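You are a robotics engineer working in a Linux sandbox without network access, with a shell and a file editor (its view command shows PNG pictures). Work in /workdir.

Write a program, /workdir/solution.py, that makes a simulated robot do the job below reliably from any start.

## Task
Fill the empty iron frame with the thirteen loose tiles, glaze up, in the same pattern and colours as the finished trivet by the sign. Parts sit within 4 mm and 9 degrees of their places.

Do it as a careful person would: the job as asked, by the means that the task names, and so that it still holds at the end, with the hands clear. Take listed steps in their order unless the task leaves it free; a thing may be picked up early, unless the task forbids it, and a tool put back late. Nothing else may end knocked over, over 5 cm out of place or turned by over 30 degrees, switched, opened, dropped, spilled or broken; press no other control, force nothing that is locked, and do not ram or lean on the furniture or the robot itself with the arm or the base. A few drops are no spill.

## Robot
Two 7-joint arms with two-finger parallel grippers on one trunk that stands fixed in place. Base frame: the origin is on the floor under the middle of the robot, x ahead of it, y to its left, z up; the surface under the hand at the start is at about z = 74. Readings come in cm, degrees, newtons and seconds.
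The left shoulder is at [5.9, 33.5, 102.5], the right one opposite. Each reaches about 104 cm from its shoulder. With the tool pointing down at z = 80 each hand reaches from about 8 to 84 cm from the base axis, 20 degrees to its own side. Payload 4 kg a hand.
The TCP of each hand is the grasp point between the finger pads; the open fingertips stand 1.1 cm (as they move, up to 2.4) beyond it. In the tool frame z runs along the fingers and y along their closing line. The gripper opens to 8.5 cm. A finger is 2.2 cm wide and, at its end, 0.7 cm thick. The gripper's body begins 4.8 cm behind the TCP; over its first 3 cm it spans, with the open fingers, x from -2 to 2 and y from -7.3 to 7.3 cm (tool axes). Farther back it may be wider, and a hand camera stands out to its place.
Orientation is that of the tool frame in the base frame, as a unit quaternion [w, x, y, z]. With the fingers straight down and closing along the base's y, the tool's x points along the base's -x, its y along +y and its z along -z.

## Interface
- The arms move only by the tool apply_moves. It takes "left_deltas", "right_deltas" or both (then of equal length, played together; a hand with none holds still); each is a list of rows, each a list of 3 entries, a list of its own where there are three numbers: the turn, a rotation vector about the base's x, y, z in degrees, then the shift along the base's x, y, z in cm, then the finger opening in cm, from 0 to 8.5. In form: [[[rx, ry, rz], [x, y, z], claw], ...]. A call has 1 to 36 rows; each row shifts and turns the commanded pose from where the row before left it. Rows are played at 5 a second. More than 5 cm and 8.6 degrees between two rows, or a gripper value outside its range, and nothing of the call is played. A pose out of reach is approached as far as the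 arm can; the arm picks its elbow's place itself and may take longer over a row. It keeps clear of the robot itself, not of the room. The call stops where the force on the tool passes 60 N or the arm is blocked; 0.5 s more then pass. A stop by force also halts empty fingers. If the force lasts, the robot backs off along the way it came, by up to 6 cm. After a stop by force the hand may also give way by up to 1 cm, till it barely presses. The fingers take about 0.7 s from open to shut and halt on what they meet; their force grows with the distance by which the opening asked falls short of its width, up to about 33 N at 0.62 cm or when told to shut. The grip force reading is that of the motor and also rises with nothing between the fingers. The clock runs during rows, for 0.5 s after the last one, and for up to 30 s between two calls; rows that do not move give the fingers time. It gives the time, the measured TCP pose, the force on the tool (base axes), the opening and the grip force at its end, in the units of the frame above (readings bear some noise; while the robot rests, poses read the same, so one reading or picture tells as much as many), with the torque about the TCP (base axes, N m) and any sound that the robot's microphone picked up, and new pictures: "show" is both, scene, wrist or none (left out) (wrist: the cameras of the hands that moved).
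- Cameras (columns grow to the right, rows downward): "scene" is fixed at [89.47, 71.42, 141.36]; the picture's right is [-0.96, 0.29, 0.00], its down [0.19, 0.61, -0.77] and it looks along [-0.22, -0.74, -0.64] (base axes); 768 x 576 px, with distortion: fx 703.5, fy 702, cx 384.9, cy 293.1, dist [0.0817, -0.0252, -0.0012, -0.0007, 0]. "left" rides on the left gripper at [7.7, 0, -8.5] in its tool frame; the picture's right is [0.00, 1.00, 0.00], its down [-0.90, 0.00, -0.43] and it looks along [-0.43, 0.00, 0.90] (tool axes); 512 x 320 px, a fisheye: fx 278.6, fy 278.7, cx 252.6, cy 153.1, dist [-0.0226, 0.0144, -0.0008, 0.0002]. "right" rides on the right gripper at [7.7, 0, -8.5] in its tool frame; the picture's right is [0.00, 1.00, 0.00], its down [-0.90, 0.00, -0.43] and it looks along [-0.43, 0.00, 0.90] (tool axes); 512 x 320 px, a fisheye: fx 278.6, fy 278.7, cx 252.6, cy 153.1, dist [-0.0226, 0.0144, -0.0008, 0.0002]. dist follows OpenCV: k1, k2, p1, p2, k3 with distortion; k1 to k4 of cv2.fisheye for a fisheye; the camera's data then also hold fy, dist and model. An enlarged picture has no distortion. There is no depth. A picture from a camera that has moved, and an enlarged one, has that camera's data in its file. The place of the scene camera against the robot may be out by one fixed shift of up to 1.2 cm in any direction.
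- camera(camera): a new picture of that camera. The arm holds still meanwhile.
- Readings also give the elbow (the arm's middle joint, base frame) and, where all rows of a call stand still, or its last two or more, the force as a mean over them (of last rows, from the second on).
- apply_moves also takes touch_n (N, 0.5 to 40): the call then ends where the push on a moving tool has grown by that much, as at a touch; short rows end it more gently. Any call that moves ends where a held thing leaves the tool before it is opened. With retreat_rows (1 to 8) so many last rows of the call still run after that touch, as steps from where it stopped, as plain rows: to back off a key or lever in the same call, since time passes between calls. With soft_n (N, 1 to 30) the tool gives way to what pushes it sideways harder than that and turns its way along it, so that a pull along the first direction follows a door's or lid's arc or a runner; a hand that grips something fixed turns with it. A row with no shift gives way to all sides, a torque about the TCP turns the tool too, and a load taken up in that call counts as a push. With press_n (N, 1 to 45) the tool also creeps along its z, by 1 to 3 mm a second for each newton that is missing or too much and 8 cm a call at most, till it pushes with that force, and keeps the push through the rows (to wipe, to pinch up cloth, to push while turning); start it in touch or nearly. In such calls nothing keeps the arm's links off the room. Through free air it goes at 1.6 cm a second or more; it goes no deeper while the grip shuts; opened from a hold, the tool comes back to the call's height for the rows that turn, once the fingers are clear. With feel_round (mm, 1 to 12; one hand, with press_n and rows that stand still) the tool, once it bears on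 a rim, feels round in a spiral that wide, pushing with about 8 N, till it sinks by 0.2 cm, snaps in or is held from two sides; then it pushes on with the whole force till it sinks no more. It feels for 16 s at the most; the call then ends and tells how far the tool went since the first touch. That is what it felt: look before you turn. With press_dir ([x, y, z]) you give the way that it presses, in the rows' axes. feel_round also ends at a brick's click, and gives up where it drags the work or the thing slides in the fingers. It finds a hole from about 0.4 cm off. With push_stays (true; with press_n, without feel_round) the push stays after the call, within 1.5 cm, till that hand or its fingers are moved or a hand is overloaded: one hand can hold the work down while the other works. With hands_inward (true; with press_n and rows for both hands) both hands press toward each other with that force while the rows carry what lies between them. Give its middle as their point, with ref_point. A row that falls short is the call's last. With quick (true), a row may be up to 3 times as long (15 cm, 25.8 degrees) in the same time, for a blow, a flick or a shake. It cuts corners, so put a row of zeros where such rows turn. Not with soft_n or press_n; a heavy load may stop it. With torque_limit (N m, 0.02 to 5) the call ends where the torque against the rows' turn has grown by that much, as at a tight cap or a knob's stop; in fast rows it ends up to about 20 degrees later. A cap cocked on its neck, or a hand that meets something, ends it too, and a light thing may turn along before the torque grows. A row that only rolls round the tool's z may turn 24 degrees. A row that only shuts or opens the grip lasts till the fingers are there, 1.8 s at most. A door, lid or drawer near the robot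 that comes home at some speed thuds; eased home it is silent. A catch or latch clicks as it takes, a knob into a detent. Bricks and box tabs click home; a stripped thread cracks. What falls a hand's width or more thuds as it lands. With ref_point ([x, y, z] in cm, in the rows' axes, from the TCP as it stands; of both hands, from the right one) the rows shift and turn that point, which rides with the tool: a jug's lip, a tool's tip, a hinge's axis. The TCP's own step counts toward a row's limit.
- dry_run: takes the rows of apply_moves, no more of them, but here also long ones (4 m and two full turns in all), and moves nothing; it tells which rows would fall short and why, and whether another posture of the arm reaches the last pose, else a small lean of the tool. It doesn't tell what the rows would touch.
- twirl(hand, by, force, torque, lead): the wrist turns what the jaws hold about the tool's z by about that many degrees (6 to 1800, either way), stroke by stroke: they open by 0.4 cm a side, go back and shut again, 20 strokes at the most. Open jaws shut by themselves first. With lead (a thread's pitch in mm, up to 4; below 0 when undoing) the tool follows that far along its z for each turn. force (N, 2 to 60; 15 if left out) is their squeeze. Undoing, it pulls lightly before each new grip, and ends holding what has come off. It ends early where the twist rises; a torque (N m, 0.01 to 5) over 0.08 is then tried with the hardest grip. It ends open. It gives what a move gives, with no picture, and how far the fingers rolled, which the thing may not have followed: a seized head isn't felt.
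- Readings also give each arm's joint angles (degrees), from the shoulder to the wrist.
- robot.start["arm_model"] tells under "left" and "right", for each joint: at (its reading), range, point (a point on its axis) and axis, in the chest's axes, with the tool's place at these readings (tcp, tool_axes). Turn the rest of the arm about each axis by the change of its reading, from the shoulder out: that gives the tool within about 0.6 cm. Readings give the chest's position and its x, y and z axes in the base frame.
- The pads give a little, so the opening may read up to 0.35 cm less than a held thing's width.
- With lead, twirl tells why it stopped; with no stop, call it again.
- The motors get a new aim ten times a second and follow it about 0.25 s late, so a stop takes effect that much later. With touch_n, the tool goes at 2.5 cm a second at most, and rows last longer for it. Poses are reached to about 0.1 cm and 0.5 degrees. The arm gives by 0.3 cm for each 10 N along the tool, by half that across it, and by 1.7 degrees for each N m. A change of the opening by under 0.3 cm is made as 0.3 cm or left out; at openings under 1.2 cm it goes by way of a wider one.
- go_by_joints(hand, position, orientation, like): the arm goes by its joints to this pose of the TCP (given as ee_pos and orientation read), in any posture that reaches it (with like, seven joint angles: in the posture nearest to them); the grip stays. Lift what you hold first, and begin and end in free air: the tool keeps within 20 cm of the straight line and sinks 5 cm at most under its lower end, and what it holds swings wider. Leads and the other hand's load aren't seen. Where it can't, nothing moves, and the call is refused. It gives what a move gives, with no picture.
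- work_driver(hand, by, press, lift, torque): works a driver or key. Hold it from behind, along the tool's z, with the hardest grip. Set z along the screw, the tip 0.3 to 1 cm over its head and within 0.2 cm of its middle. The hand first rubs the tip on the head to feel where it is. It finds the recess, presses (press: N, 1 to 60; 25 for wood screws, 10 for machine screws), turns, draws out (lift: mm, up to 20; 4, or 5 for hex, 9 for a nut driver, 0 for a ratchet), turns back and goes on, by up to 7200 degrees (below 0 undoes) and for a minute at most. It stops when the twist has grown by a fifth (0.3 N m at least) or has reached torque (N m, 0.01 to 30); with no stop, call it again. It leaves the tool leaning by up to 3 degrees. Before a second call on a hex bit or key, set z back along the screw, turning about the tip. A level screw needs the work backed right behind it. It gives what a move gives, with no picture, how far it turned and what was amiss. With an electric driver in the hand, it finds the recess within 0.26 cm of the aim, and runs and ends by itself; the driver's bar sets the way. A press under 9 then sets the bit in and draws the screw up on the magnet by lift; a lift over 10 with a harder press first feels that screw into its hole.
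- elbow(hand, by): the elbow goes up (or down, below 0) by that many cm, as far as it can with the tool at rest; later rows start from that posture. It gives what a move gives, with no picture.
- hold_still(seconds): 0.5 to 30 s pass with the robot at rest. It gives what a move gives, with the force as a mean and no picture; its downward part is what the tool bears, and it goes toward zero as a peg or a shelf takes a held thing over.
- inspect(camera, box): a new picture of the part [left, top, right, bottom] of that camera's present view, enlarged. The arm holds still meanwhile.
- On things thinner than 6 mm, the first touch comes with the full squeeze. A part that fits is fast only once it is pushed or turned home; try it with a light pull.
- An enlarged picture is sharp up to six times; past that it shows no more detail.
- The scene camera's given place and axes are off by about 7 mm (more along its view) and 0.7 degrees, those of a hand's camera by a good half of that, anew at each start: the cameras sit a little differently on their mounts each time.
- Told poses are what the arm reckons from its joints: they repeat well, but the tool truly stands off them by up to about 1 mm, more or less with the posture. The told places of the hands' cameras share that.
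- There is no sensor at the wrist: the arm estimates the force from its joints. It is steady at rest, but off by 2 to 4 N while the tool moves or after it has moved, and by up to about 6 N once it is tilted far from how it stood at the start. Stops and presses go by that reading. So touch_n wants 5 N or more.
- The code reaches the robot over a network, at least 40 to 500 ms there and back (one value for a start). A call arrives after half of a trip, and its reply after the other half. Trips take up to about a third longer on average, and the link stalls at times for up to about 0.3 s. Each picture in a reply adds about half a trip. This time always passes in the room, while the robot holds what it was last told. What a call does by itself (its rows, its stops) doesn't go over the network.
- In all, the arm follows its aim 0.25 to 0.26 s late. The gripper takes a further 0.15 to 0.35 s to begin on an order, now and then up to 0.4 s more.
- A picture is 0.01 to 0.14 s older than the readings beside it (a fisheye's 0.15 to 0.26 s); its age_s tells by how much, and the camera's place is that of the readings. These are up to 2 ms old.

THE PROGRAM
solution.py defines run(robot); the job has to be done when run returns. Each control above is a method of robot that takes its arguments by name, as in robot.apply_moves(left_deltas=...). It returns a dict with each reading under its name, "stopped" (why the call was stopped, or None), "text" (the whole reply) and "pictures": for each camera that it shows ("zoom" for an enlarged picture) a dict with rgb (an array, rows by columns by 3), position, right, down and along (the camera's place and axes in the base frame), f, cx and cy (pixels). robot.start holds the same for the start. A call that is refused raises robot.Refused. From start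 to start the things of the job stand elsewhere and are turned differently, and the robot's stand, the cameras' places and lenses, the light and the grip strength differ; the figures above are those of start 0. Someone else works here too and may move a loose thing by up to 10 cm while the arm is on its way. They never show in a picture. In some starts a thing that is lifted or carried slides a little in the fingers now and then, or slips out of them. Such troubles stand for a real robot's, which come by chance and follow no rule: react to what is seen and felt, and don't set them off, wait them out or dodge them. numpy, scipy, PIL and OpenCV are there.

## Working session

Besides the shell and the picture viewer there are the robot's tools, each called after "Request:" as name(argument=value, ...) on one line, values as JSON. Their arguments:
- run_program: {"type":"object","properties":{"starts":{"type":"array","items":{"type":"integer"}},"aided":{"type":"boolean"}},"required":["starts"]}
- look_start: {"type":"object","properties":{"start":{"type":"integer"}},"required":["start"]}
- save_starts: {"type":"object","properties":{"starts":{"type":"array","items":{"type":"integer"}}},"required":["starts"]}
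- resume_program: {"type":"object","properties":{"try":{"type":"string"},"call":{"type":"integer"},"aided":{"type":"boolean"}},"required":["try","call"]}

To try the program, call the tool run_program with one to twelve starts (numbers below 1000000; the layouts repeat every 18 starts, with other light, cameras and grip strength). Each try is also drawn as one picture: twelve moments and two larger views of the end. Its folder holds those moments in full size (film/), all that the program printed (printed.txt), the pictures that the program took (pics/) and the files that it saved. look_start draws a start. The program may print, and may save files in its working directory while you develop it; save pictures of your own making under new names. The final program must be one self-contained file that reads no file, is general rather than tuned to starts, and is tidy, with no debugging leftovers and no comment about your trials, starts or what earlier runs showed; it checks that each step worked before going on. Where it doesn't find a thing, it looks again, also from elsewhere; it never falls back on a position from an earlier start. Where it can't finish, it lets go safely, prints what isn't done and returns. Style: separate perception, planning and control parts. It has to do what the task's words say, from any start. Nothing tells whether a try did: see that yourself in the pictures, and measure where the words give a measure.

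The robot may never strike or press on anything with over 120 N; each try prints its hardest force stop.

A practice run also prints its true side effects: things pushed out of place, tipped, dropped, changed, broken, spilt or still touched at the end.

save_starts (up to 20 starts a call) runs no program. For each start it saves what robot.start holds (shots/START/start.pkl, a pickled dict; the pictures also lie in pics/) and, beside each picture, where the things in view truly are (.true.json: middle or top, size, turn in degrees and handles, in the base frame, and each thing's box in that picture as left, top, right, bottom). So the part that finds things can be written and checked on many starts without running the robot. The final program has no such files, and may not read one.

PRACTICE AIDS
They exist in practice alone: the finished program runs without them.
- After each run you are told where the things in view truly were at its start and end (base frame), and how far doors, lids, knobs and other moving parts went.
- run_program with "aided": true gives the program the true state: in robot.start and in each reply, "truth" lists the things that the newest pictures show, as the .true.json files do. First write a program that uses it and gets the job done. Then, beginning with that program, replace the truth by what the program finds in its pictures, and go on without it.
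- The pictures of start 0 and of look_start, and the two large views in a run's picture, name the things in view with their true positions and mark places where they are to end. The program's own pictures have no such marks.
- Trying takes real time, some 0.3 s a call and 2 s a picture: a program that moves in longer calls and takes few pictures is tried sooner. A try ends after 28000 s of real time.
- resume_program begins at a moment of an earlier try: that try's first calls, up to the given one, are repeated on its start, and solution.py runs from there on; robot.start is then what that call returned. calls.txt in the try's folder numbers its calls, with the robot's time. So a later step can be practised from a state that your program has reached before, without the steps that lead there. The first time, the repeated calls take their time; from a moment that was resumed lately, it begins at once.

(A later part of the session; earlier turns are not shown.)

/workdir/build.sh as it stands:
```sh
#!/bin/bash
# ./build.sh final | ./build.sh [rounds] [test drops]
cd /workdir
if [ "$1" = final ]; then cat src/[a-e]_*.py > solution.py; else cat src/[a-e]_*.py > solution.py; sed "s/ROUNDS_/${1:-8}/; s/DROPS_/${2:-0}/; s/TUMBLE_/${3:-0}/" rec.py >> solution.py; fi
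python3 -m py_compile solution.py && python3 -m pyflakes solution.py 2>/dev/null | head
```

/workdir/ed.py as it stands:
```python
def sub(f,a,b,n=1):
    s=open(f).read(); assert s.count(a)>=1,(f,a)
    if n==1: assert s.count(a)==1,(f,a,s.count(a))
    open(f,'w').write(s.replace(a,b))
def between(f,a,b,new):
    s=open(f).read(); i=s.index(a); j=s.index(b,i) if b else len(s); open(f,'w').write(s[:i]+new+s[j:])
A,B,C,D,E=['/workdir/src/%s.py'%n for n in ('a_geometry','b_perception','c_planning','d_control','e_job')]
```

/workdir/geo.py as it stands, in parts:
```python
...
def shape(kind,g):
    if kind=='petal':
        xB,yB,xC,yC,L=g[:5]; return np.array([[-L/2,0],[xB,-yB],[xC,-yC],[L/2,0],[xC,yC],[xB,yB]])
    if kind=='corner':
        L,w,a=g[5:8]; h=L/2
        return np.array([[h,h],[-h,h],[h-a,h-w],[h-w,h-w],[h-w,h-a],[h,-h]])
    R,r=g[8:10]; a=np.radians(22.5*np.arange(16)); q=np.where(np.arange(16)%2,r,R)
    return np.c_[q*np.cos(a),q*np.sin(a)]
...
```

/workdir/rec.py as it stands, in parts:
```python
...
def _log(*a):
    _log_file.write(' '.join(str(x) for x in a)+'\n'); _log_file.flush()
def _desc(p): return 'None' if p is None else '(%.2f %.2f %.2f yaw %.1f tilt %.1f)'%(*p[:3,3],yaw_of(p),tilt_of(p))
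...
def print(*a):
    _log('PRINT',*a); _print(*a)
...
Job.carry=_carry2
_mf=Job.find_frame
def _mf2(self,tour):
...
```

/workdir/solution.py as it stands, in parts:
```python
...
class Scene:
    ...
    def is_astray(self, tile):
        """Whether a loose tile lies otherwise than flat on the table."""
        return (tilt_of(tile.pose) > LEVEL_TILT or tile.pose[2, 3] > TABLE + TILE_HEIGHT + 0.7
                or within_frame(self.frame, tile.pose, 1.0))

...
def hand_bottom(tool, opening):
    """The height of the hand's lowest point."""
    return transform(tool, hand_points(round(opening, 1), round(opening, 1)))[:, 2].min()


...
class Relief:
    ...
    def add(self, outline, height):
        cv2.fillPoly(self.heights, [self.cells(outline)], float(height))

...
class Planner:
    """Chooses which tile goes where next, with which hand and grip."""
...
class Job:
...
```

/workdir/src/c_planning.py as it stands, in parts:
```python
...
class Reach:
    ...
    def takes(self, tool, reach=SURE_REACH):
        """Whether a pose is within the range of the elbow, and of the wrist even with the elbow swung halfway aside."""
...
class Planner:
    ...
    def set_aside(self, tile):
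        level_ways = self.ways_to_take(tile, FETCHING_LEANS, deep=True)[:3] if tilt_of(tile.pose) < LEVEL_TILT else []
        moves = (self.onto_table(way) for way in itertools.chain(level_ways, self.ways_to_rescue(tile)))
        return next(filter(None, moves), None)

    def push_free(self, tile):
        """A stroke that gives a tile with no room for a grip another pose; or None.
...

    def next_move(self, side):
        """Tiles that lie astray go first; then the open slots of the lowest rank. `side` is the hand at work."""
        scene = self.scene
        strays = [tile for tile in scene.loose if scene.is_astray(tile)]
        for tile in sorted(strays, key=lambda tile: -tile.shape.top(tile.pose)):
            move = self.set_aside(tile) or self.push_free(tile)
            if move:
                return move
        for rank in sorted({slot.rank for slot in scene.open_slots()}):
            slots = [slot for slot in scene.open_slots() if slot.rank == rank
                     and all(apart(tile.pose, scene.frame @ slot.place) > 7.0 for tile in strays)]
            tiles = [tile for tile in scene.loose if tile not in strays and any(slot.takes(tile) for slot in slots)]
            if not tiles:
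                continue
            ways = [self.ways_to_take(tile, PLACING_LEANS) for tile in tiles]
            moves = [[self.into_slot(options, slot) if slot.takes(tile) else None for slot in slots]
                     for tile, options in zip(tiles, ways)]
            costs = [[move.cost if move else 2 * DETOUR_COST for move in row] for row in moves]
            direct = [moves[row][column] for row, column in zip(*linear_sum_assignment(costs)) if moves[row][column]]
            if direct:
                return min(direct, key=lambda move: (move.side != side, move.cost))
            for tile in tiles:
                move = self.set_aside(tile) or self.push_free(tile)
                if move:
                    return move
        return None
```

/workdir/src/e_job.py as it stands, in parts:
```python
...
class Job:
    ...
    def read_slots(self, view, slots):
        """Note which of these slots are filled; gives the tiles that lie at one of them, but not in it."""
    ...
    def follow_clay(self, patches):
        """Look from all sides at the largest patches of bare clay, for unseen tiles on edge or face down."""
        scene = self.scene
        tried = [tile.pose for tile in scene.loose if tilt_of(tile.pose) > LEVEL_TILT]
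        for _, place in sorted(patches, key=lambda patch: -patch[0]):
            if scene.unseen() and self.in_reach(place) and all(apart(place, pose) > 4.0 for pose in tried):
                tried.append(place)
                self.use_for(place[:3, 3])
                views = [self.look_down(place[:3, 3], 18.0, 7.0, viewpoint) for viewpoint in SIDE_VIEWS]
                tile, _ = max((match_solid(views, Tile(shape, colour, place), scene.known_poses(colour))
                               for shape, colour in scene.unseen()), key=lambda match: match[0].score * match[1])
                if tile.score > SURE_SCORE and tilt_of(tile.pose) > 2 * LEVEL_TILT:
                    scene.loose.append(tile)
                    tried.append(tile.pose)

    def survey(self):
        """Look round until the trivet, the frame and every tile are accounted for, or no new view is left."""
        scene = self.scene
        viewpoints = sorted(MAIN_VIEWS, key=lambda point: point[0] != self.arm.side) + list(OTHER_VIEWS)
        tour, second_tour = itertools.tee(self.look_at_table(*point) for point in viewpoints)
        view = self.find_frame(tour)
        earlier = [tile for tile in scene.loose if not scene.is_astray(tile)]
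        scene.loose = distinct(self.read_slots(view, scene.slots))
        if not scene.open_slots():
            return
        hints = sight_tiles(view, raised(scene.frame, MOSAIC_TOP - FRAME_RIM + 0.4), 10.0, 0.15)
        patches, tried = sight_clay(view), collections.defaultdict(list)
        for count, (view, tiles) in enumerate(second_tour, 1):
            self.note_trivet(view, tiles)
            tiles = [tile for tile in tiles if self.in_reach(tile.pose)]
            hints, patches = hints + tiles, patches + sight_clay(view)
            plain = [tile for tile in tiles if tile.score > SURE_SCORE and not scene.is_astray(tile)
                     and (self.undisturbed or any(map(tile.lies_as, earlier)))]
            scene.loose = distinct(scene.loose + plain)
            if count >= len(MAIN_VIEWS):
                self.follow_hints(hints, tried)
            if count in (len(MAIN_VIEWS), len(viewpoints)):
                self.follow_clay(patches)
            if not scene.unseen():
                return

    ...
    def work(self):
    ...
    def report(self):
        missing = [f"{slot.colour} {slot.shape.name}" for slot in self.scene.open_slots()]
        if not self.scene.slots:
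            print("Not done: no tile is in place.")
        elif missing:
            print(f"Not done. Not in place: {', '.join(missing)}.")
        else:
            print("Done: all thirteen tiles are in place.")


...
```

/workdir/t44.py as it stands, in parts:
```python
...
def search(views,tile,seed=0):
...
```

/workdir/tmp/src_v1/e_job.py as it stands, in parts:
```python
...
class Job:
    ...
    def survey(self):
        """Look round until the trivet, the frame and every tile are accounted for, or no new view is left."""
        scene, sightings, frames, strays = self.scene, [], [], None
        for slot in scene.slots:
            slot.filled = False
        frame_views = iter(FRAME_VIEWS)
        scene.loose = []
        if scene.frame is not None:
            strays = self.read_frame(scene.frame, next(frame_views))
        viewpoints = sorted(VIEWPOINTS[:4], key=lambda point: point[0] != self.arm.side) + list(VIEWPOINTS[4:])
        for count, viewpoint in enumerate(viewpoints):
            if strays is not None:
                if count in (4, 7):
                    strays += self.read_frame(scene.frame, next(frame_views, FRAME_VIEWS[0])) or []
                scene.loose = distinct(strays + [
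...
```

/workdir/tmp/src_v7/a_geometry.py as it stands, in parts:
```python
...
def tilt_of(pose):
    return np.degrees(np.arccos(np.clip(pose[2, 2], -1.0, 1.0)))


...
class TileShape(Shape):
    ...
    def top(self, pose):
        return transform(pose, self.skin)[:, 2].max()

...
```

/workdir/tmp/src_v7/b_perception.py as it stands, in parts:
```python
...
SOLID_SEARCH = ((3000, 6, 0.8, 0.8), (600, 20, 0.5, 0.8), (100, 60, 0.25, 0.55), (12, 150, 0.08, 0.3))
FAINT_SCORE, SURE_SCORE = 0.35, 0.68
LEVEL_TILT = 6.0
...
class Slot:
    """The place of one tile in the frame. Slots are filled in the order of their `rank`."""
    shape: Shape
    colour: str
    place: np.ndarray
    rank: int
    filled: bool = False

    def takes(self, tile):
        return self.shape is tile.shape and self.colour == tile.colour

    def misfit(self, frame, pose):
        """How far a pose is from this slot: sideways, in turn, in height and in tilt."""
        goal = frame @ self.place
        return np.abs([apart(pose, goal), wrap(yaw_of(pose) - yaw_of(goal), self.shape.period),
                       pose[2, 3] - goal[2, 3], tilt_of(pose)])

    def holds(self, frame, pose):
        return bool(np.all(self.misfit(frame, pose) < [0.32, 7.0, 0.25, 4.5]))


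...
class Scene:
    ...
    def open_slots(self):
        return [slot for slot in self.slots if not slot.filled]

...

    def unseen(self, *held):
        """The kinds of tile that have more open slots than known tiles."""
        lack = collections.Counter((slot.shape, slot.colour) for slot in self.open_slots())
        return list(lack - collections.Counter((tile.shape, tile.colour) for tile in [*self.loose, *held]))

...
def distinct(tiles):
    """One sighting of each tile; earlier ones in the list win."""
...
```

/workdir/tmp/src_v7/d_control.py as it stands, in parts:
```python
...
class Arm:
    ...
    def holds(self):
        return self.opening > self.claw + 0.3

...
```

```bash
cd /workdir && python3 - <<'EOF'
from ed import *
sub('rec.py','''    if m: _log('MOVE\'''','''    if isinstance(m,Stroke): _log('MOVE STROKE',m.tile,_desc(m.tile.pose),m.side,np.round(m.start[:3,3],1),np.round(m.end[:3,3],1),'tips %.2f'%hand_bottom(m.start,0))
    elif m: _log('MOVE\'''')
sub('rec.py','''_mf=Job.find_frame''','''_aside=Planner.set_aside; _stroked=set()
def _aside2(self,tile):
    if int('STROKE_') and self.scene.is_astray(tile) and len(_dropped) not in _stroked:
        _stroked.add(len(_dropped))
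        if self.push_free(tile):
            self.strokes.pop(); return None
    return _aside(self,tile)
Planner.set_aside=_aside2
_mf=Job.find_frame''')
sub('build.sh','''s/TUMBLE_/${3:-0}/''','''s/TUMBLE_/${3:-0}/; s/int('STROKE_')/${4:-0}/''')
EOF
./build.sh 20 2 0.35 1; grep -n "and self.scene.is_astray(tile) and len" solution.py; cat sumlog.sh
```

```text
1803:    if 1 and self.scene.is_astray(tile) and len(_dropped) not in _stroked:
#!/bin/bash
grep -E "^(MOVE|NO MOVE|SURVEYED|PRINT|TESTDROP|TRUTH)" runs/$1/log.txt | sed 's/ tilt 0.0//g; s/ yaw / y/g; s/ tilt / t/g; s/ trivet ([^)]*)//; s/ 75.60//g; s/ 77.00//g; s/ 76.30//; s/ tile//g; s/Setback: //' | cut -c1-${2:-200}
```

Request:
run_program(starts=[120,121,122,123,124,125], aided=true)

```text
start 120: the program ran to its end; ended at 1050 s after 471 calls; force stops 0; side effects: none; picture: runs/016_start120/film.png
truly, at the start (base frame, cm): empty iron frame middle [64.7, 5.3, 75.1], turned -88.0 degrees; star tile middle [83.1, -2.5, 74.8], turned 40.0 degrees; green petal tile middle [51.2, 11.9, 74.8], turned 14.0 degrees; green petal tile middle [68.4, -20.9, 74.8], turned 44.0 degrees; green petal tile middle [77.3, 26.8, 74.8], turned 147.0 degrees; green petal tile middle [51.9, -7.1, 74.8], turned 81.0 degrees; blue petal tile middle [63.2, -9.0, 74.8], turned 87.0 degrees; blue petal tile middle [60.8, 25.6, 74.8], turned -68.0 degrees; blue petal tile middle [52.1, -15.8, 74.8], turned 76.0 degrees; blue petal tile middle [63.8, 18.2, 74.8], turned 71.0 degrees; corner tile middle [54.6, 37.6, 74.8], turned 76.0 degrees; corner tile middle [65.5, -30.7, 74.8], turned -164.0 degrees; corner tile middle [80.8, 16.1, 74.8], turned 51.0 degrees; corner tile middle [78.7,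 -22.8, 74.8], turned 103.0 degrees
truly, at the end (base frame, cm): empty iron frame middle [64.7, 5.3, 75.1], turned -88.0 degrees; star tile middle [64.7, 5.3, 76.2], turned 92.0 degrees; green petal tile middle [69.2, 5.3, 76.2], turned 3.0 degrees; green petal tile middle [65.0, 0.6, 76.2], turned -89.0 degrees; green petal tile middle [64.5, 9.9, 76.2], turned 91.0 degrees; green petal tile middle [60.2, 5.2, 76.2], turned -180.0 degrees; blue petal tile middle [61.6, 2.0, 76.2], turned -133.0 degrees; blue petal tile middle [68.1, 2.1, 76.2], turned -42.0 degrees; blue petal tile middle [61.4, 8.5, 76.2], turned 136.0 degrees; blue petal tile middle [67.9, 8.7, 76.2], turned 47.0 degrees; corner tile middle [68.2, 9.0, 76.2], turned 2.0 degrees; corner tile middle [61.2, 1.5, 76.2], turned -178.0 degrees; corner tile middle [68.4, 1.8, 76.2], turned -87.0 degrees; corner tile middle [61.0, 8.7, 76.2], turned 91.0 degrees
Setback: test drop.
Setback: test drop.
Done: all thirteen tiles are in place.

start 121: the program ran to its end; ended at 1004 s after 415 calls; force stops 0; side effects: none; picture: runs/016_start121/film.png
truly, at the start (base frame, cm): empty iron frame middle [65.3, 5.9, 75.1], turned -88.0 degrees; star tile middle [80.3, -10.0, 74.8], turned 54.0 degrees; green petal tile middle [57.4, 22.9, 74.8], turned 11.0 degrees; green petal tile middle [72.9, -21.6, 74.8], turned 34.0 degrees; green petal tile middle [75.6, 20.7, 74.8], turned 174.0 degrees; green petal tile middle [58.1, -6.9, 74.8], turned 132.0 degrees; blue petal tile middle [65.5, -10.5, 74.8], turned 89.0 degrees; blue petal tile middle [70.0, 27.6, 74.8], turned -26.0 degrees; blue petal tile middle [45.9, -12.7, 74.8], turned 87.0 degrees; blue petal tile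 middle [67.4, 18.7, 74.8], turned 86.0 degrees; corner tile middle [58.2, 39.3, 74.8], turned 87.0 degrees; corner tile middle [62.2, -28.3, 74.8], turned 169.0 degrees; corner tile middle [81.6, 8.6, 74.8], turned 2.0 degrees; corner tile middle [82.5, -22.0, 74.8], turned 118.0 degrees
truly, at the end (base frame, cm): empty iron frame middle [65.3, 5.9, 75.1], turned -88.0 degrees; star tile middle [65.2, 5.9, 76.2], turned 47.0 degrees; green petal tile middle [69.8, 6.0, 76.2], turned 5.0 degrees; green petal tile middle [65.4, 1.4, 76.2], turned -88.0 degrees; green petal tile middle [60.6, 5.9, 76.2], turned -177.0 degrees; green petal tile middle [65.2, 10.4, 76.2], turned 92.0 degrees; blue petal tile middle [62.1, 2.6, 76.2], turned -134.0 degrees; blue petal tile middle [68.5, 2.8, 76.2], turned -44.0 degrees; blue petal tile middle [62.0, 9.1, 76.2], turned 137.0 degrees; blue petal tile middle [68.5, 9.3, 76.2], turned 47.0 degrees; corner tile middle [68.7, 9.5, 76.2], turned 2.0 degrees; corner tile middle [61.9, 2.2, 76.2], turned -178.0 degrees; corner tile middle [69.0, 2.5, 76.2], turned -88.0 degrees; corner tile middle [61.6, 9.3, 76.2], turned 91.0 degrees
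Setback: test drop.
Done: all thirteen tiles are in place.

start 122: the program ran to its end; ended at 1227 s after 533 calls; force stops 0; side effects: none; picture: runs/016_start122/film.png
truly, at the start (base frame, cm): empty iron frame middle [67.6, 3.6, 75.1], turned -87.0 degrees; star tile middle [79.5, -11.5, 74.8], turned 16.0 degrees; green petal tile middle [49.9, 6.1, 74.8], turned 21.0 degrees; green petal tile middle [70.7, -20.0, 74.8], turned 2.0 degrees; green petal tile middle [78.1, 23.6, 74.8], turned 167.0 degrees; green petal tile middle [53.9, -11.0, 74.8], turned 88.0 degrees; blue petal tile middle [66.1, -12.5, 74.8], turned 105.0 degrees; blue petal tile middle [57.1, 26.6, 74.8], turned -35.0 degrees; blue petal tile middle [55.8, -19.6, 74.8], turned 117.0 degrees; blue petal tile middle [65.3, 16.3, 74.8], turned 56.0 degrees; corner tile middle [61.5, 37.4, 74.8], turned 73.0 degrees; corner tile middle [66.7, -28.8, 74.8], turned -148.0 degrees; corner tile middle [81.3, 14.9, 74.8], turned 39.0 degrees; corner tile middle [88.9, -20.4, 74.8], turned 128.0 degrees
truly, at the end (base frame, cm): empty iron frame middle [67.6, 3.6, 75.1], turned -87.0 degrees; star tile middle [67.6, 3.6, 76.2], turned 2.0 degrees; green petal tile middle [72.2, 3.7, 76.2], turned 6.0 degrees; green petal tile middle [67.8, -0.9, 76.2], turned -87.0 degrees; green petal tile middle [63.0, 3.4, 76.2], turned -173.0 degrees; green petal tile middle [67.4, 8.2, 76.2], turned 92.0 degrees; blue petal tile middle [70.6, 7.0, 76.2], turned 47.0 degrees; blue petal tile middle [70.9, 0.5, 76.2], turned -42.0 degrees; blue petal tile middle [64.6, 0.2, 76.2], turned -133.0 degrees; blue petal tile middle [64.2, 6.7, 76.2], turned 137.0 degrees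; corner tile middle [63.9, 7.0, 76.2], turned 92.0 degrees; corner tile middle [64.2, -0.1, 76.2], turned -178.0 degrees; corner tile middle [71.0, 7.2, 76.2], turned 3.0 degrees; corner tile middle [71.4, 0.2, 76.2], turned -88.0 degrees
Setback: test drop.
Setback: the left arm was stopped: stopped in row 6 (left hand): the held thing left the tool; the commanded pose is now the measured one.
Setback: test drop.
Done: all thirteen tiles are in place.

start 123: the program ran to its end; ended at 1518 s after 647 calls; force stops 0; side effects: none; picture: runs/016_start123/film.png
truly, at the start (base frame, cm): empty iron frame middle [68.4, 4.7, 75.1], turned -89.0 degrees; star tile middle [80.8, 3.0, 74.8], turned 15.0 degrees; green petal tile middle [48.0, 11.6, 74.8], turned 41.0 degrees; green petal tile middle [69.0, -17.6, 74.8], turned 57.0 degrees; green petal tile middle [77.8, 26.1, 74.8], turned 172.0 degrees; green petal tile middle [56.5, 2.1, 74.8], turned 106.0 degrees; blue petal tile middle [56.2, -9.2, 74.8], turned 82.0 degrees; blue petal tile middle [69.7, 29.9, 74.8], turned -35.0 degrees; blue petal tile middle [63.3, -10.1, 74.8], turned 108.0 degrees; blue petal tile middle [61.4, 21.9, 74.8], turned 88.0 degrees; corner tile middle [57.9, 34.7, 74.8], turned 60.0 degrees; corner tile middle [68.5, -28.3, 74.8], turned -164.0 degrees; corner tile middle [77.5, 18.0, 74.8], turned -2.0 degrees; corner tile middle [89.0, -13.3, 74.8], turned 90.0 degrees
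truly, at the end (base frame, cm): empty iron frame middle [68.4, 4.7, 75.1], turned -89.0 degrees; star tile middle [68.4, 4.7, 76.2], turned 2.0 degrees; green petal tile middle [68.5, 0.3, 76.2], turned -89.0 degrees; green petal tile middle [73.0, 4.8, 76.2], turned -1.0 degrees; green petal tile middle [63.9, 4.6, 76.2], turned -180.0 degrees; green petal tile middle [68.4, 9.4, 76.2], turned 91.0 degrees; blue petal tile middle [58.5, -0.2, 75.7], turned 76.0 degrees; blue petal tile middle [71.6, 1.6, 76.2], turned -44.0 degrees; blue petal tile middle [65.1, 1.4, 76.2], turned -135.0 degrees; blue petal tile middle [65.1, 7.8, 76.2], turned 136.0 degrees; corner tile middle [64.8, 8.2, 76.2], turned 90.0 degrees; corner tile middle [64.8, 1.1, 76.2], turned -179.0 degrees; corner tile middle [71.9, 8.3, 76.2], turned 1.0 degrees; corner tile middle [72.0, 1.3, 76.2], turned -90.0 degrees
Setback: test drop.
Setback: test drop.
Not done. Not in place: blue petal.

start 124: the program ran to its end; ended at 1379 s after 530 calls; force stops 0; side effects: none; picture: runs/016_start124/film.png
truly, at the start (base frame, cm): empty iron frame middle [67.3, 3.8, 75.1], turned -86.0 degrees; star tile middle [76.8, -9.8, 74.8], turned 37.0 degrees; green petal tile middle [58.4, 18.6, 74.8], turned 16.0 degrees; green petal tile middle [75.4, -17.7, 74.8], turned 29.0 degrees; green petal tile middle [78.4, 25.6, 74.8], turned 147.0 degrees; green petal tile middle [50.1, 3.9, 74.8], turned 103.0 degrees; blue petal tile middle [64.3, -11.6, 74.8], turned 72.0 degrees; blue petal tile middle [60.6, 31.0, 74.8], turned -61.0 degrees; blue petal tile middle [56.0, -18.7, 74.8], turned 100.0 degrees; blue petal tile middle [67.2, 23.2, 74.8], turned 59.0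 degrees; corner tile middle [78.0, 37.9, 74.8], turned 71.0 degrees; corner tile middle [66.9, -28.8, 74.8], turned 169.0 degrees; corner tile middle [82.6, 10.9, 74.8], turned 50.0 degrees; corner tile middle [88.7, -20.8, 74.8], turned 141.0 degrees
truly, at the end (base frame, cm): empty iron frame middle [67.3, 3.8, 75.1], turned -86.0 degrees; star tile middle [67.3, 3.7, 76.2], turned 48.0 degrees; green petal tile middle [67.6, -0.9, 76.2], turned -87.0 degrees; green petal tile middle [72.0, 4.2, 76.2], turned 4.0 degrees; green petal tile middle [67.2, 8.5, 76.2], turned 94.0 degrees; green petal tile middle [62.7, 3.3, 76.2], turned -177.0 degrees; blue petal tile middle [63.9, 6.8, 76.2], turned 140.0 degrees; blue petal tile middle [70.9, 0.7, 76.2], turned -41.0 degrees; blue petal tile middle [64.3, 0.3, 76.2], turned -132.0 degrees; blue petal tile middle [70.4, 7.3, 76.2], turned 49.0 degrees; corner tile middle [63.5, 7.1, 76.2], turned 95.0 degrees; corner tile middle [64.0, -0.1, 76.2], turned -175.0 degrees; corner tile middle [70.7, 7.6, 76.2], turned 4.0 degrees; corner tile middle [71.2, 0.5, 76.2], turned -86.0 degrees
Setback: test drop.
Setback: test drop.
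Done: all thirteen tiles are in place.

start 125: the program ran to its end; ended at 1481 s after 551 calls; force stops 0; side effects: none; picture: runs/016_start125/film.png
truly, at the start (base frame, cm): empty iron frame middle [63.3, 5.6, 75.1], turned -89.0 degrees; star tile middle [76.3, -4.9, 74.8], turned 31.0 degrees; green petal tile middle [59.9, 19.4, 74.8], turned 19.0 degrees; green petal tile middle [74.8, -17.5, 74.8], turned 16.0 degrees; green petal tile middle [76.6, 30.1, 74.8], turned -175.0 degrees; green petal tile middle [51.1, -7.4, 74.8], turned 129.0 degrees; blue petal tile middle [60.7, -10.6, 74.8], turned 77.0 degrees; blue petal tile middle [77.7, 23.3, 74.8], turned -68.0 degrees; blue petal tile middle [53.3, -15.0, 74.8], turned 65.0 degrees; blue petal tile middle [69.8, 21.8, 74.8], turned 71.0 degrees; corner tile middle [55.9, 36.7, 74.8], turned 90.0 degrees; corner tile middle [69.7, -28.6, 74.8], turned -146.0 degrees; corner tile middle [77.9, 6.6, 74.8], turned -3.0 degrees; corner tile middle [83.8, -21.7, 74.8], turned 153.0 degrees
truly, at the end (base frame, cm): empty iron frame middle [63.3, 5.6, 75.1], turned -89.0 degrees; star tile middle [62.9, 5.7, 76.2], turned 45.0 degrees; green petal tile middle [59.9, 19.4, 74.8], turned 19.0 degrees; green petal tile middle [74.8, -17.5, 74.8], turned 16.0 degrees; green petal tile middle [76.6, 30.1, 74.8], turned -175.0 degrees; green petal tile middle [51.1, -7.4, 74.8], turned 129.0 degrees; blue petal tile middle [59.9, 2.0, 76.2], turned -134.0 degrees; blue petal tile middle [67.8, 19.5, 74.8], turned -127.0 degrees; blue petal tile middle [59.7, 8.9, 76.2], turned 136.0 degrees; blue petal tile middle [66.0, 9.0, 76.2], turned 42.0 degrees; corner tile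 middle [59.5, 9.1, 76.2], turned 91.0 degrees; corner tile middle [59.7, 1.8, 76.2], turned -179.0 degrees; corner tile middle [66.8, 9.3, 76.2], turned 1.0 degrees; corner tile middle [67.0, 2.0, 76.2], turned -89.0 degrees
Setback: test drop.
Setback: the white corner does not lie as it did.
Setback: test drop.
Not done. Not in place: yellow star, green petal, blue petal, green petal, blue petal, green petal, blue petal, green petal, blue petal.
```

```bash
cd /workdir && for s in 120 121 122 124; do echo == $s; ./sumlog.sh 016_start$s 190 | grep -A1 -B1 STROKE | grep -v "^--" | cut -c1-190; done | sed 's/SURVEYED frame ([^)]*)//' | grep -v "^SURVEYED" | cut -c1-170 | head -40
```

```text
== 120
 open 13 loose 13 unseen [] odd ['white corner(61.00 -0.50 77.75 y168.7 t8.1)']
MOVE STROKE white corner (61.00 -0.50 77.75 y168.7 t8.1) left [63.   1.6 78.9] [60.3 -3.2 78.9] tips 76.55
TRUTH odd [('corner', [59.8, -3.9, 76.8], 165.0, 42)]
 open 9 loose 9 unseen [] odd ['yellow star(64.22 2.19 77.78 y23.8 t21.3)']
MOVE STROKE yellow star (64.22 2.19 77.78 y23.8 t21.3) left [68.2  0.8 79.9] [62.7  0.8 79.9] tips 77.23
TRUTH odd []
 open 9 loose 9 unseen [] odd ['yellow star(63.75 2.11 y17.2)']
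MOVE STROKE yellow star (63.75 2.11 y17.2) left [62.9  7.1 78.9] [63.8  1.7 78.9] tips 76.55
TRUTH odd []
== 121
 open 2 loose 2 unseen [] odd ['green petal(70.62 19.76 74.00 y-64.1 t179.9)']
MOVE STROKE green petal (70.62 19.76 74.00 y-64.1 t179.9) left [68.7 16.3 76.9] [71.5 21.1 76.9] tips 74.55
TRUTH odd [('green petal', [72.8, 23.7, 74.8], 132.0, 180)]
== 122
 open 13 loose 13 unseen [] odd ['white corner(65.95 -2.19 77.41 y174.1 t93.9)']
MOVE STROKE white corner (65.95 -2.19 77.41 y174.1 t93.9) left [68.9  1.6 78.9] [64.7 -1.9 78.9] tips 76.55
TRUTH odd []
 open 8 loose 8 unseen [] odd ['blue petal(63.68 -1.66 78.60 y-140.9)']
MOVE STROKE blue petal (63.68 -1.66 78.60 y-140.9) left [64.6  3.4 79.6] [63.7 -2.  79.6] tips 77.25
TRUTH odd [('blue petal', [63.9, -9.3, 74.8], -135.0, 180)]
== 124
 open 13 loose 13 unseen [] odd ['white corner(67.05 1.76 y162.6)']
MOVE STROKE white corner (67.05 1.76 y162.6) left [68.2  7.6 78.9] [67.2  2.2 78.9] tips 76.55
TRUTH odd []
 open 12 loose 12 unseen [] odd ['white corner(71.73 17.10 74.12 y-10.1 t177.4)']
MOVE STROKE white corner (71.73 17.10 74.12 y-10.1 t177.4) left [67.2 13.4 76.9] [71.4 16.9 76.9] tips 74.55
TRUTH odd [('corner', [72.7, 21.2, 74.8], -21.0, 180)]
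```

```bash
cd /workdir && for s in 123 125; do echo == $s; ./sumlog.sh 016_start$s 260 | sed -n '/TESTDROP/,$p' | sed 's/SURVEYED frame ([^)]*)/S/' | grep -v "SLOT" | cut -c1-210 ; done
```

```text
== 123
TESTDROP blue petal off [-5.2 -9.8] at (60.02 -1.93 79.42 y120.1 t0.4)
PRINT test drop.
TRUTH odd [('blue petal', [58.0, -1.0, 75.6], 0.0, 144)]
S open 8 loose 8 unseen [] odd ['blue petal(57.60 -0.69 74.73 y89.3 t153.3)']
MOVE STROKE blue petal (57.60 -0.69 74.73 y89.3 t153.3) left [59.2  1.5 79.2] [55.  -2.  79.2] tips 76.53
TRUTH odd [('blue petal', [58.2, -2.0, 74.8], -1.0, 180)]
S open 8 loose 8 unseen [] odd ['blue petal(57.98 -1.92 74.03 y129.1 t179.6)']
MOVE STROKE blue petal (57.98 -1.92 74.03 y129.1 t179.6) left [60.9 -5.1 76.9] [55.7 -3.3 76.9] tips 74.55
TRUTH odd [('blue petal', [56.4, -0.1, 74.8], -33.0, 180)]
S open 8 loose 8 unseen [] odd ['blue petal(56.16 0.01 74.02 y-86.8 t179.4)']
MOVE blue petal (56.16 0.01 74.02 y-86.8 t179.4) right hlr 103/-20/-1 w 3.75 cost 11.2 ASIDE 32/70/0 (54.00 -4.00 76.74 y-13.5 t89.8)
TRUTH odd [('blue petal', [53.7, -4.8, 75.7], -56.0, 90)]
S open 8 loose 8 unseen [] odd ['blue petal(54.33 -4.35 75.86 y169.5 t89.6)']
MOVE blue petal (54.33 -4.35 75.86 y169.5 t89.6) right hlr 34/-10/0 w 3.75 cost 2.2 ASIDE 32/50/-0 (54.00 -4.00 76.38 y166.5 t29.6)
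TRUTH odd []
S open 8 loose 8 unseen [] odd []
TESTDROP blue petal off [-11.1  -7.7] at (60.46 0.31 79.46 y66.4 t0.1)
PRINT test drop.
TRUTH odd [('blue petal', [59.2, 3.6, 75.7], 78.0, 90)]
S open 8 loose 8 unseen [] odd ['blue petal(58.50 3.65 75.91 y116.8 t87.7)']
MOVE STROKE blue petal (58.50 3.65 75.91 y116.8 t87.7) left [59.   7.7 78.9] [58.1  2.3 78.9] tips 76.55
TRUTH odd [('blue petal', [58.5, -0.2, 75.7], 76.0, 90)]
S open 8 loose 7 unseen ['blue'] odd []
NO MOVE; open 1 loose []
TRUTH odd [('blue petal', [58.5, -0.2, 75.7], 76.0, 90)]
S open 1 loose 0 unseen ['blue'] odd []
NO MOVE; open 1 loose []
PRINT Not done. Not in place: blue petal.
== 125
TESTDROP white corner off [ 1. -3.] at (57.52 -1.56 82.76 y-110.0 t82.0)
PRINT test drop.
TRUTH odd [('corner', [59.0, 4.5, 76.9], -119.0, 12)]
S open 13 loose 13 unseen [] odd ['white corner(59.58 2.66 77.49 y-119.5 t12.2)']
MOVE STROKE white corner (59.58 2.66 77.49 y-119.5 t12.2) left [64.3  7.6 78.9] [60.1  4.1 78.9] tips 76.55
TRUTH odd [('corner', [59.1, 3.2, 76.9], -132.0, 13)]
S open 13 loose 13 unseen [] odd ['white corner(59.25 1.57 77.63 y-131.9 t13.7)']
MOVE white corner (59.25 1.57 77.63 y-131.9 t13.7) left hlr -42/0/0 w 1.93 cost 1.0 ASIDE -38/14/-0 (46.00 2.00 y-128.3)
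TRUTH odd []
S open 13 loose 13 unseen [] odd []
PRINT the white corner does not lie as it did.
TRUTH odd []
S open 13 loose 13 unseen [] odd []
MOVE white corner (88.95 -19.03 y159.8) right hlr -20/30/-0 w 1.93 cost 3.9 ASIDE 5/30/-0 (70.00 -28.00 y-175.1)
TESTDROP blue petal off [0.6 1.1] at (67.05 3.82 79.40 y-41.8 t0.2)
PRINT test drop.
TRUTH odd [('blue petal', [67.0, 3.5, 77.8], -41.0, 0)]
S open 5 loose 5 unseen [] odd ['blue petal(66.93 3.77 78.60 y-40.9)']
MOVE STROKE blue petal (66.93 3.77 78.60 y-40.9) left [62.5  5.4 79.6] [67.6  3.6 79.6] tips 77.25
TRUTH odd [('blue petal', [67.6, 2.9, 77.1], -74.0, 52)]
S open 5 loose 5 unseen [] odd ['blue petal(66.98 3.20 77.59 y-66.4 t51.9)']
MOVE STROKE blue petal (66.98 3.20 77.59 y-66.4 t51.9) left [67.4 -1.1 79.6] [68.4  4.3 79.6] tips 77.25
TRUTH odd [('blue petal', [67.2, 5.2, 77.1], -61.0, 38)]
S open 8 loose 8 unseen [] odd ['yellow star(62.93 5.86 y1.5)', 'blue petal(65.89 9.17 y40.0)', 'blue petal(59.89 9.09 y136.4)', 'blue petal(66.71 5.22 77.65 y-55.4 t37.5)']
MOVE blue petal (66.71 5.22 77.65 y-55.4 t37.5) left hlr -7/0/9 w 3.75 cost 4.0 ASIDE -82/-20/-0 (68.00 20.00 76.10 y-127.3 t16.5)
TRUTH odd []
S open 9 loose 9 unseen [] odd ['yellow star(62.90 5.85 y0.9)', 'blue petal(65.92 9.14 y40.0)', 'blue petal(59.87 9.07 y136.4)', 'blue petal(60.05 2.34 y-133.3)']
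MOVE STROKE yellow star (62.90 5.85 y0.9) left [67.4  5.7 79.2] [61.9  5.7 79.2] tips 76.53
TRUTH odd []
S open 9 loose 9 unseen [] odd ['yellow star(62.91 5.82 y2.6)', 'blue petal(65.85 9.17 y40.1)', 'blue petal(59.79 9.08 y136.3)', 'blue petal(60.02 2.31 y-133.5)']
MOVE STROKE yellow star (62.91 5.82 y2.6) right [66.5  2.8 78.9] [62.3  6.3 78.9] tips 76.55
TRUTH odd []
S open 9 loose 9 unseen [] odd ['yellow star(62.89 5.63 y-0.7)', 'blue petal(65.98 8.88 y41.8)', 'blue petal(59.81 8.80 y136.5)', 'blue petal(59.99 2.05 y-133.5)']
MOVE STROKE yellow star (62.89 5.63 y-0.7) left [67.   5.5 79.2] [61.5  5.5 79.2] tips 76.53
TRUTH odd []
S open 9 loose 9 unseen [] odd ['yellow star(62.95 5.95 y0.2)', 'blue petal(65.96 9.18 y42.3)', 'blue petal(59.80 9.06 y136.3)', 'blue petal(59.97 2.32 y-133.5)']
NO MOVE; open 9 loose ['yellow star(62.95 5.95 y0.2)', 'blue petal(65.96 9.18 y42.3)', 'blue petal(59.80 9.06 y136.3)', 'blue petal(59.97 2.32 y-133.5)', 'blue petal(68.06 19.86 y-128.1)', 'green petal(76.86 30
PRINT Not done. Not in place: yellow star, green petal, blue petal, green petal, blue petal, green petal, blue petal, green petal, blue petal.
```

```bash
cd /workdir && tac runs/016_start123/log.txt | sed '/MOVE STROKE/q' | tac | grep -E "match_solid|^SURVEY|locate_tile blue petal None" | cut -c1-170 | head -24; cat t49.py
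```

```text
SURVEY
    match_solid blue petal (57.58 -0.01 75.84 yaw 113.5 tilt 86.4) ratio 0.64 area 5.5 from (58.45 -0.60 77.00 yaw 0.0 tilt 0.0)
    locate_tile blue petal None from (57.66 0.05 75.60 yaw -115.9 tilt 0.0) 0.39/1.00 0.39/1.00 0.43/1.00 0.39/1.00 0.54/1.00 0.50/1.00 0.61/1.00 0.39/1.00 0.43/1.00 0.50
    match_solid blue petal (57.78 -0.13 75.84 yaw 116.4 tilt 88.2) ratio 0.65 area 5.5 from (58.45 -0.60 77.00 yaw 0.0 tilt 0.0)
    match_solid blue petal (70.93 6.60 78.80 yaw -106.6 tilt 110.9) ratio 0.03 area 0.3 from (67.53 5.18 77.00 yaw 0.0 tilt 0.0)
    match_solid blue petal (62.98 -10.12 75.74 yaw 105.8 tilt 3.4) ratio 0.04 area 0.4 from (59.98 -10.36 77.00 yaw 0.0 tilt 0.0)
SURVEYED frame (68.44 4.64 76.30 yaw 0.5 tilt 0.0) trivet (94.19 3.89 76.30 yaw 84.4 tilt 0.0) open 8 loose 7 unseen ['blue'] odd []
SURVEY
    match_solid blue petal (57.78 -0.12 75.78 yaw 114.6 tilt 87.8) ratio 0.67 area 5.7 from (58.40 -0.67 77.00 yaw 0.0 tilt 0.0)
    locate_tile blue petal None from (57.80 -0.11 75.60 yaw -122.0 tilt 0.0) 0.36/1.00 0.39/1.00 0.32/1.00 0.36/1.00 0.54/1.00 0.43/1.00 0.43/1.00 0.39/1.00 0.39/1.00 0.3
    locate_tile blue petal None from (66.42 0.84 75.60 yaw -134.2 tilt 0.0) 0.18/1.00 0.39/1.00 0.29/1.00 0.36/1.00 0.57/1.00 0.50/1.00 0.50/1.00 0.64/1.00 0.46/1.00 0.43
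    locate_tile blue petal None from (65.29 6.44 75.60 yaw 134.2 tilt 0.0) 0.25/1.00 0.32/1.00 0.39/1.00 0.46/1.00 0.61/1.00 0.68/1.00 0.68/1.00 0.43/1.00 0.71/1.00 0.71/
    match_solid blue petal (57.77 -0.13 75.83 yaw 114.6 tilt 86.7) ratio 0.66 area 5.6 from (58.40 -0.67 77.00 yaw 0.0 tilt 0.0)
    match_solid blue petal (65.25 7.61 76.88 yaw 135.7 tilt 18.9) ratio -0.15 area -1.8 from (67.52 5.25 77.00 yaw 0.0 tilt 0.0)
SURVEYED frame (68.20 4.82 76.30 yaw 0.6 tilt 0.0) trivet (94.19 3.92 76.30 yaw 84.4 tilt 0.0) open 1 loose 0 unseen ['blue'] odd []
from t38 import *
ims=[]
a=sys.argv[1:]
for run,ks in zip(a[::2],a[1::2]):
    S=shots(run)
    for k in map(int,ks.split(',')):
        s=S[k]; v=view_of(dec(s)); ims.append(cv2.resize(draw(v,[],1),(440,440)))
        print(run,k,[(t['name'],t['centre'],t['yaw'],t['tilt']) for t in s['truth'] or [] if 'tile' in t['name'] and (t['tilt']>1 or t['centre'][2]>76.4)])
mont(ims,'tmp/m.png',3)
```

```bash
cd /workdir && python3 - <<'EOF'
import glob,re,numpy as np
good=[];bad=[]
for f in sorted(glob.glob('runs/01[2-6]_*/log.txt')):
    odd=[]
    for l in open(f):
        if l.startswith('TRUTH odd'): odd=eval(l[9:])
        m=re.search(r'match_solid (\w+) \w+ \((\S+) (\S+) (\S+) yaw (\S+) tilt (\S+)\) ratio (\S+) area (\S+)',l)
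        if m:
            c=m.group(1); x,y,z,yaw,tilt,r,a=map(float,m.groups()[1:]); n={'white':'corner','yellow':'star'}.get(c,c)
            ok=any(o[0].startswith(n) and np.hypot(o[1][0]-x,o[1][1]-y)<2.6 and abs(o[3]-tilt)<12 for o in odd)
            if tilt>12: (good if ok else bad).append((r,a,c[0],int(tilt),f[5:8]+f[14:17]))
print('good',len(good),sorted(good)[:8]); print('bad',len(bad),sorted(bad)[::-1][:12])
EOF
```

```text
good 24 [(0.64, 5.5, 'b', 86, '016123'), (0.65, 5.5, 'b', 88, '016123'), (0.65, 5.9, 'b', 86, '016123'), (0.66, 5.6, 'b', 86, '016123'), (0.67, 5.7, 'b', 87, '016123'), (0.68, 5.8, 'b', 87, '016123'), (0.79, 8.7, 'w', 76, '013118'), (0.85, 6.3, 'b', 89, '016123')]
bad 2 [(0.03, 0.3, 'b', 110, '016123'), (-0.15, -1.8, 'b', 18, '016123')]
```

```bash
cd /workdir && cat > e9.py <<'EOF'
from ed import *
sub(B,'''FAINT_SCORE, SURE_SCORE = 0.35, 0.68''','''FAINT_SCORE, FAIR_SCORE, SURE_SCORE = 0.35, 0.5, 0.68''')
sub(E,'''if tile.score > SURE_SCORE and tilt_of(tile.pose) > 2 * LEVEL_TILT:''','''if tile.score > FAIR_SCORE and tilt_of(tile.pose) > 2 * LEVEL_TILT:''')
sub(B,'''    """The place of one tile in the frame. Slots are filled in the order of their `rank`."""''',
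'''    """The place of one tile in the frame. Slots are filled in the order of their `rank`.
    An `askew` one counts as filled for now, though its tile lies farther off than it should."""''')
sub(B,'''    filled: bool = False
''','''    filled: bool = False
    askew: bool = False
''')
sub(B,'''    def holds(self, frame, pose):
        return bool(np.all(self.misfit(frame, pose) < [0.32, 7.0, 0.25, 4.5]))
''','''    def holds(self, frame, pose, roughly=False):
        sideways = [0.7, 14.0] if roughly or self.askew else [0.32, 7.0]
        return bool(np.all(self.misfit(frame, pose) < [*sideways, 0.25, 4.5]))
''')
between(C,'''    def next_move(self, side):''','''        for rank in sorted(''','''    def clear_away(self, tiles):
        """A move for one of these tiles that has no direct way to its slot: with a grip if there is one, else a stroke.
        A tile that is all but seated and can't be gripped stays, as its neighbours will wedge it over."""
        move = next(filter(None, map(self.set_aside, tiles)), None)
        if move:
            return move
        for tile, slot in itertools.product(tiles, self.scene.open_slots()):
            if slot.takes(tile) and slot.holds(self.scene.frame, tile.pose, roughly=True):
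                slot.filled = slot.askew = True
                self.scene.loose.remove(tile)
        return next(filter(None, (self.push_free(tile) for tile in tiles if tile in self.scene.loose)), None)

    def next_move(self, side):
        """Tiles that lie astray go first; then the open slots of the lowest rank. `side` is the hand at work."""
        scene = self.scene
        move = self.clear_away(sorted(scene.strays(), key=lambda tile: -tile.shape.top(tile.pose)))
        if move:
            return move
        strays = scene.strays()
''')
sub(C,'''            for tile in tiles:
                move = self.set_aside(tile) or self.push_free(tile)
                if move:
                    return move
''','''            move = self.clear_away(tiles)
            if move:
                return move
''')
sub(B,'''    def unseen(self, *held):''','''    def strays(self):
        return [tile for tile in self.loose if self.is_astray(tile)]

    def unseen(self, *held):''')
sub(E,'''        scene.loose = distinct(self.read_slots(view, scene.slots))
''','''        for slot in scene.slots:
            slot.askew = False
        scene.loose = distinct(self.read_slots(view, scene.slots))
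''')
sub(E,'''for slot in self.scene.open_slots()]
        if not self.scene.slots:''','''for slot in self.scene.slots if slot.askew or not slot.filled]
        if not self.scene.slots:''')
EOF
PYTHONPATH=. python3 e9.py; awk 'length>120 {print FILENAME":"FNR": "length}' src/*.py; sed -n '/def clear_away/,$p' src/c_planning.py; sed -n '/def read_slots/,/def in_reach/p' src/e_job.py
```

```text
src/c_planning.py:330: 121
    def clear_away(self, tiles):
        """A move for one of these tiles that has no direct way to its slot: with a grip if there is one, else a stroke.
        A tile that is all but seated and can't be gripped stays, as its neighbours will wedge it over."""
        move = next(filter(None, map(self.set_aside, tiles)), None)
        if move:
            return move
        for tile, slot in itertools.product(tiles, self.scene.open_slots()):
            if slot.takes(tile) and slot.holds(self.scene.frame, tile.pose, roughly=True):
                slot.filled = slot.askew = True
                self.scene.loose.remove(tile)
        return next(filter(None, (self.push_free(tile) for tile in tiles if tile in self.scene.loose)), None)

    def next_move(self, side):
        """Tiles that lie astray go first; then the open slots of the lowest rank. `side` is the hand at work."""
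        scene = self.scene
        move = self.clear_away(sorted(scene.strays(), key=lambda tile: -tile.shape.top(tile.pose)))
        if move:
            return move
        strays = scene.strays()
        for rank in sorted({slot.rank for slot in scene.open_slots()}):
            slots = [slot for slot in scene.open_slots() if slot.rank == rank
                     and all(apart(tile.pose, scene.frame @ slot.place) > 7.0 for tile in strays)]
            tiles = [tile for tile in scene.loose if tile not in strays and any(slot.takes(tile) for slot in slots)]
            if not tiles:
                continue
            ways = [self.ways_to_take(tile, PLACING_LEANS) for tile in tiles]
            moves = [[self.into_slot(options, slot) if slot.takes(tile) else None for slot in slots]
                     for tile, options in zip(tiles, ways)]
            costs = [[move.cost if move else 2 * DETOUR_COST for move in row] for row in moves]
            direct = [moves[row][column] for row, column in zip(*linear_sum_assignment(costs)) if moves[row][column]]
            if direct:
                return min(direct, key=lambda move: (move.side != side, move.cost))
            move = self.clear_away(tiles)
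            if move:
                return move
        return None


    def read_slots(self, view, slots):
        """Note which of these slots are filled; gives the tiles that lie at one of them, but not in it."""
        scene, strays = self.scene, []
        for slot in slots:
            glance = glance_at_slot(view, scene.frame, slot)
            if glance == "bare":
                slot.filled = False
            elif glance == "unclear" or not slot.filled:
                tile = Tile(slot.shape, slot.colour, scene.frame @ slot.place)
                tile.pose = self.look_closely(tile, 1.2)
                if tile.pose is not None and tile.pose[2, 3] > TABLE + MOSAIC_TOP - 0.4:
                    slot.filled = slot.holds(scene.frame, tile.pose)
                    strays += [] if slot.filled else [tile]
        return strays

    def in_reach(self, pose):
```

```bash
cd /workdir && python3 - <<'EOF'
from ed import *
sub(C,'''"""A move for one of these tiles that has no direct way to its slot: with a grip if there is one, else a stroke.''','''"""A move for one of these tiles, which have no direct way to a slot: by a grip if there is one, else a stroke.''')
sub('rec.py','''if int('STROKE_') and self.scene.is_astray(tile) and len(_dropped) not in _stroked:
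        _stroked.add(len(_dropped))''','''if int('STROKE_') and self.scene.is_astray(tile) and len(_dropped) not in _stroked:
        _stroked.add(len(_dropped))''')
sub('rec.py','''else: _log('NO MOVE; open\'''','''else: _log('NO MOVE; askew',sum(s.askew for s in self.scene.slots),'open\'''')
EOF
awk 'length>120 {print FILENAME":"FNR": "length}' src/*.py; ./build.sh 20 2 0.35 1
```

```text
src/c_planning.py:330: 121
```

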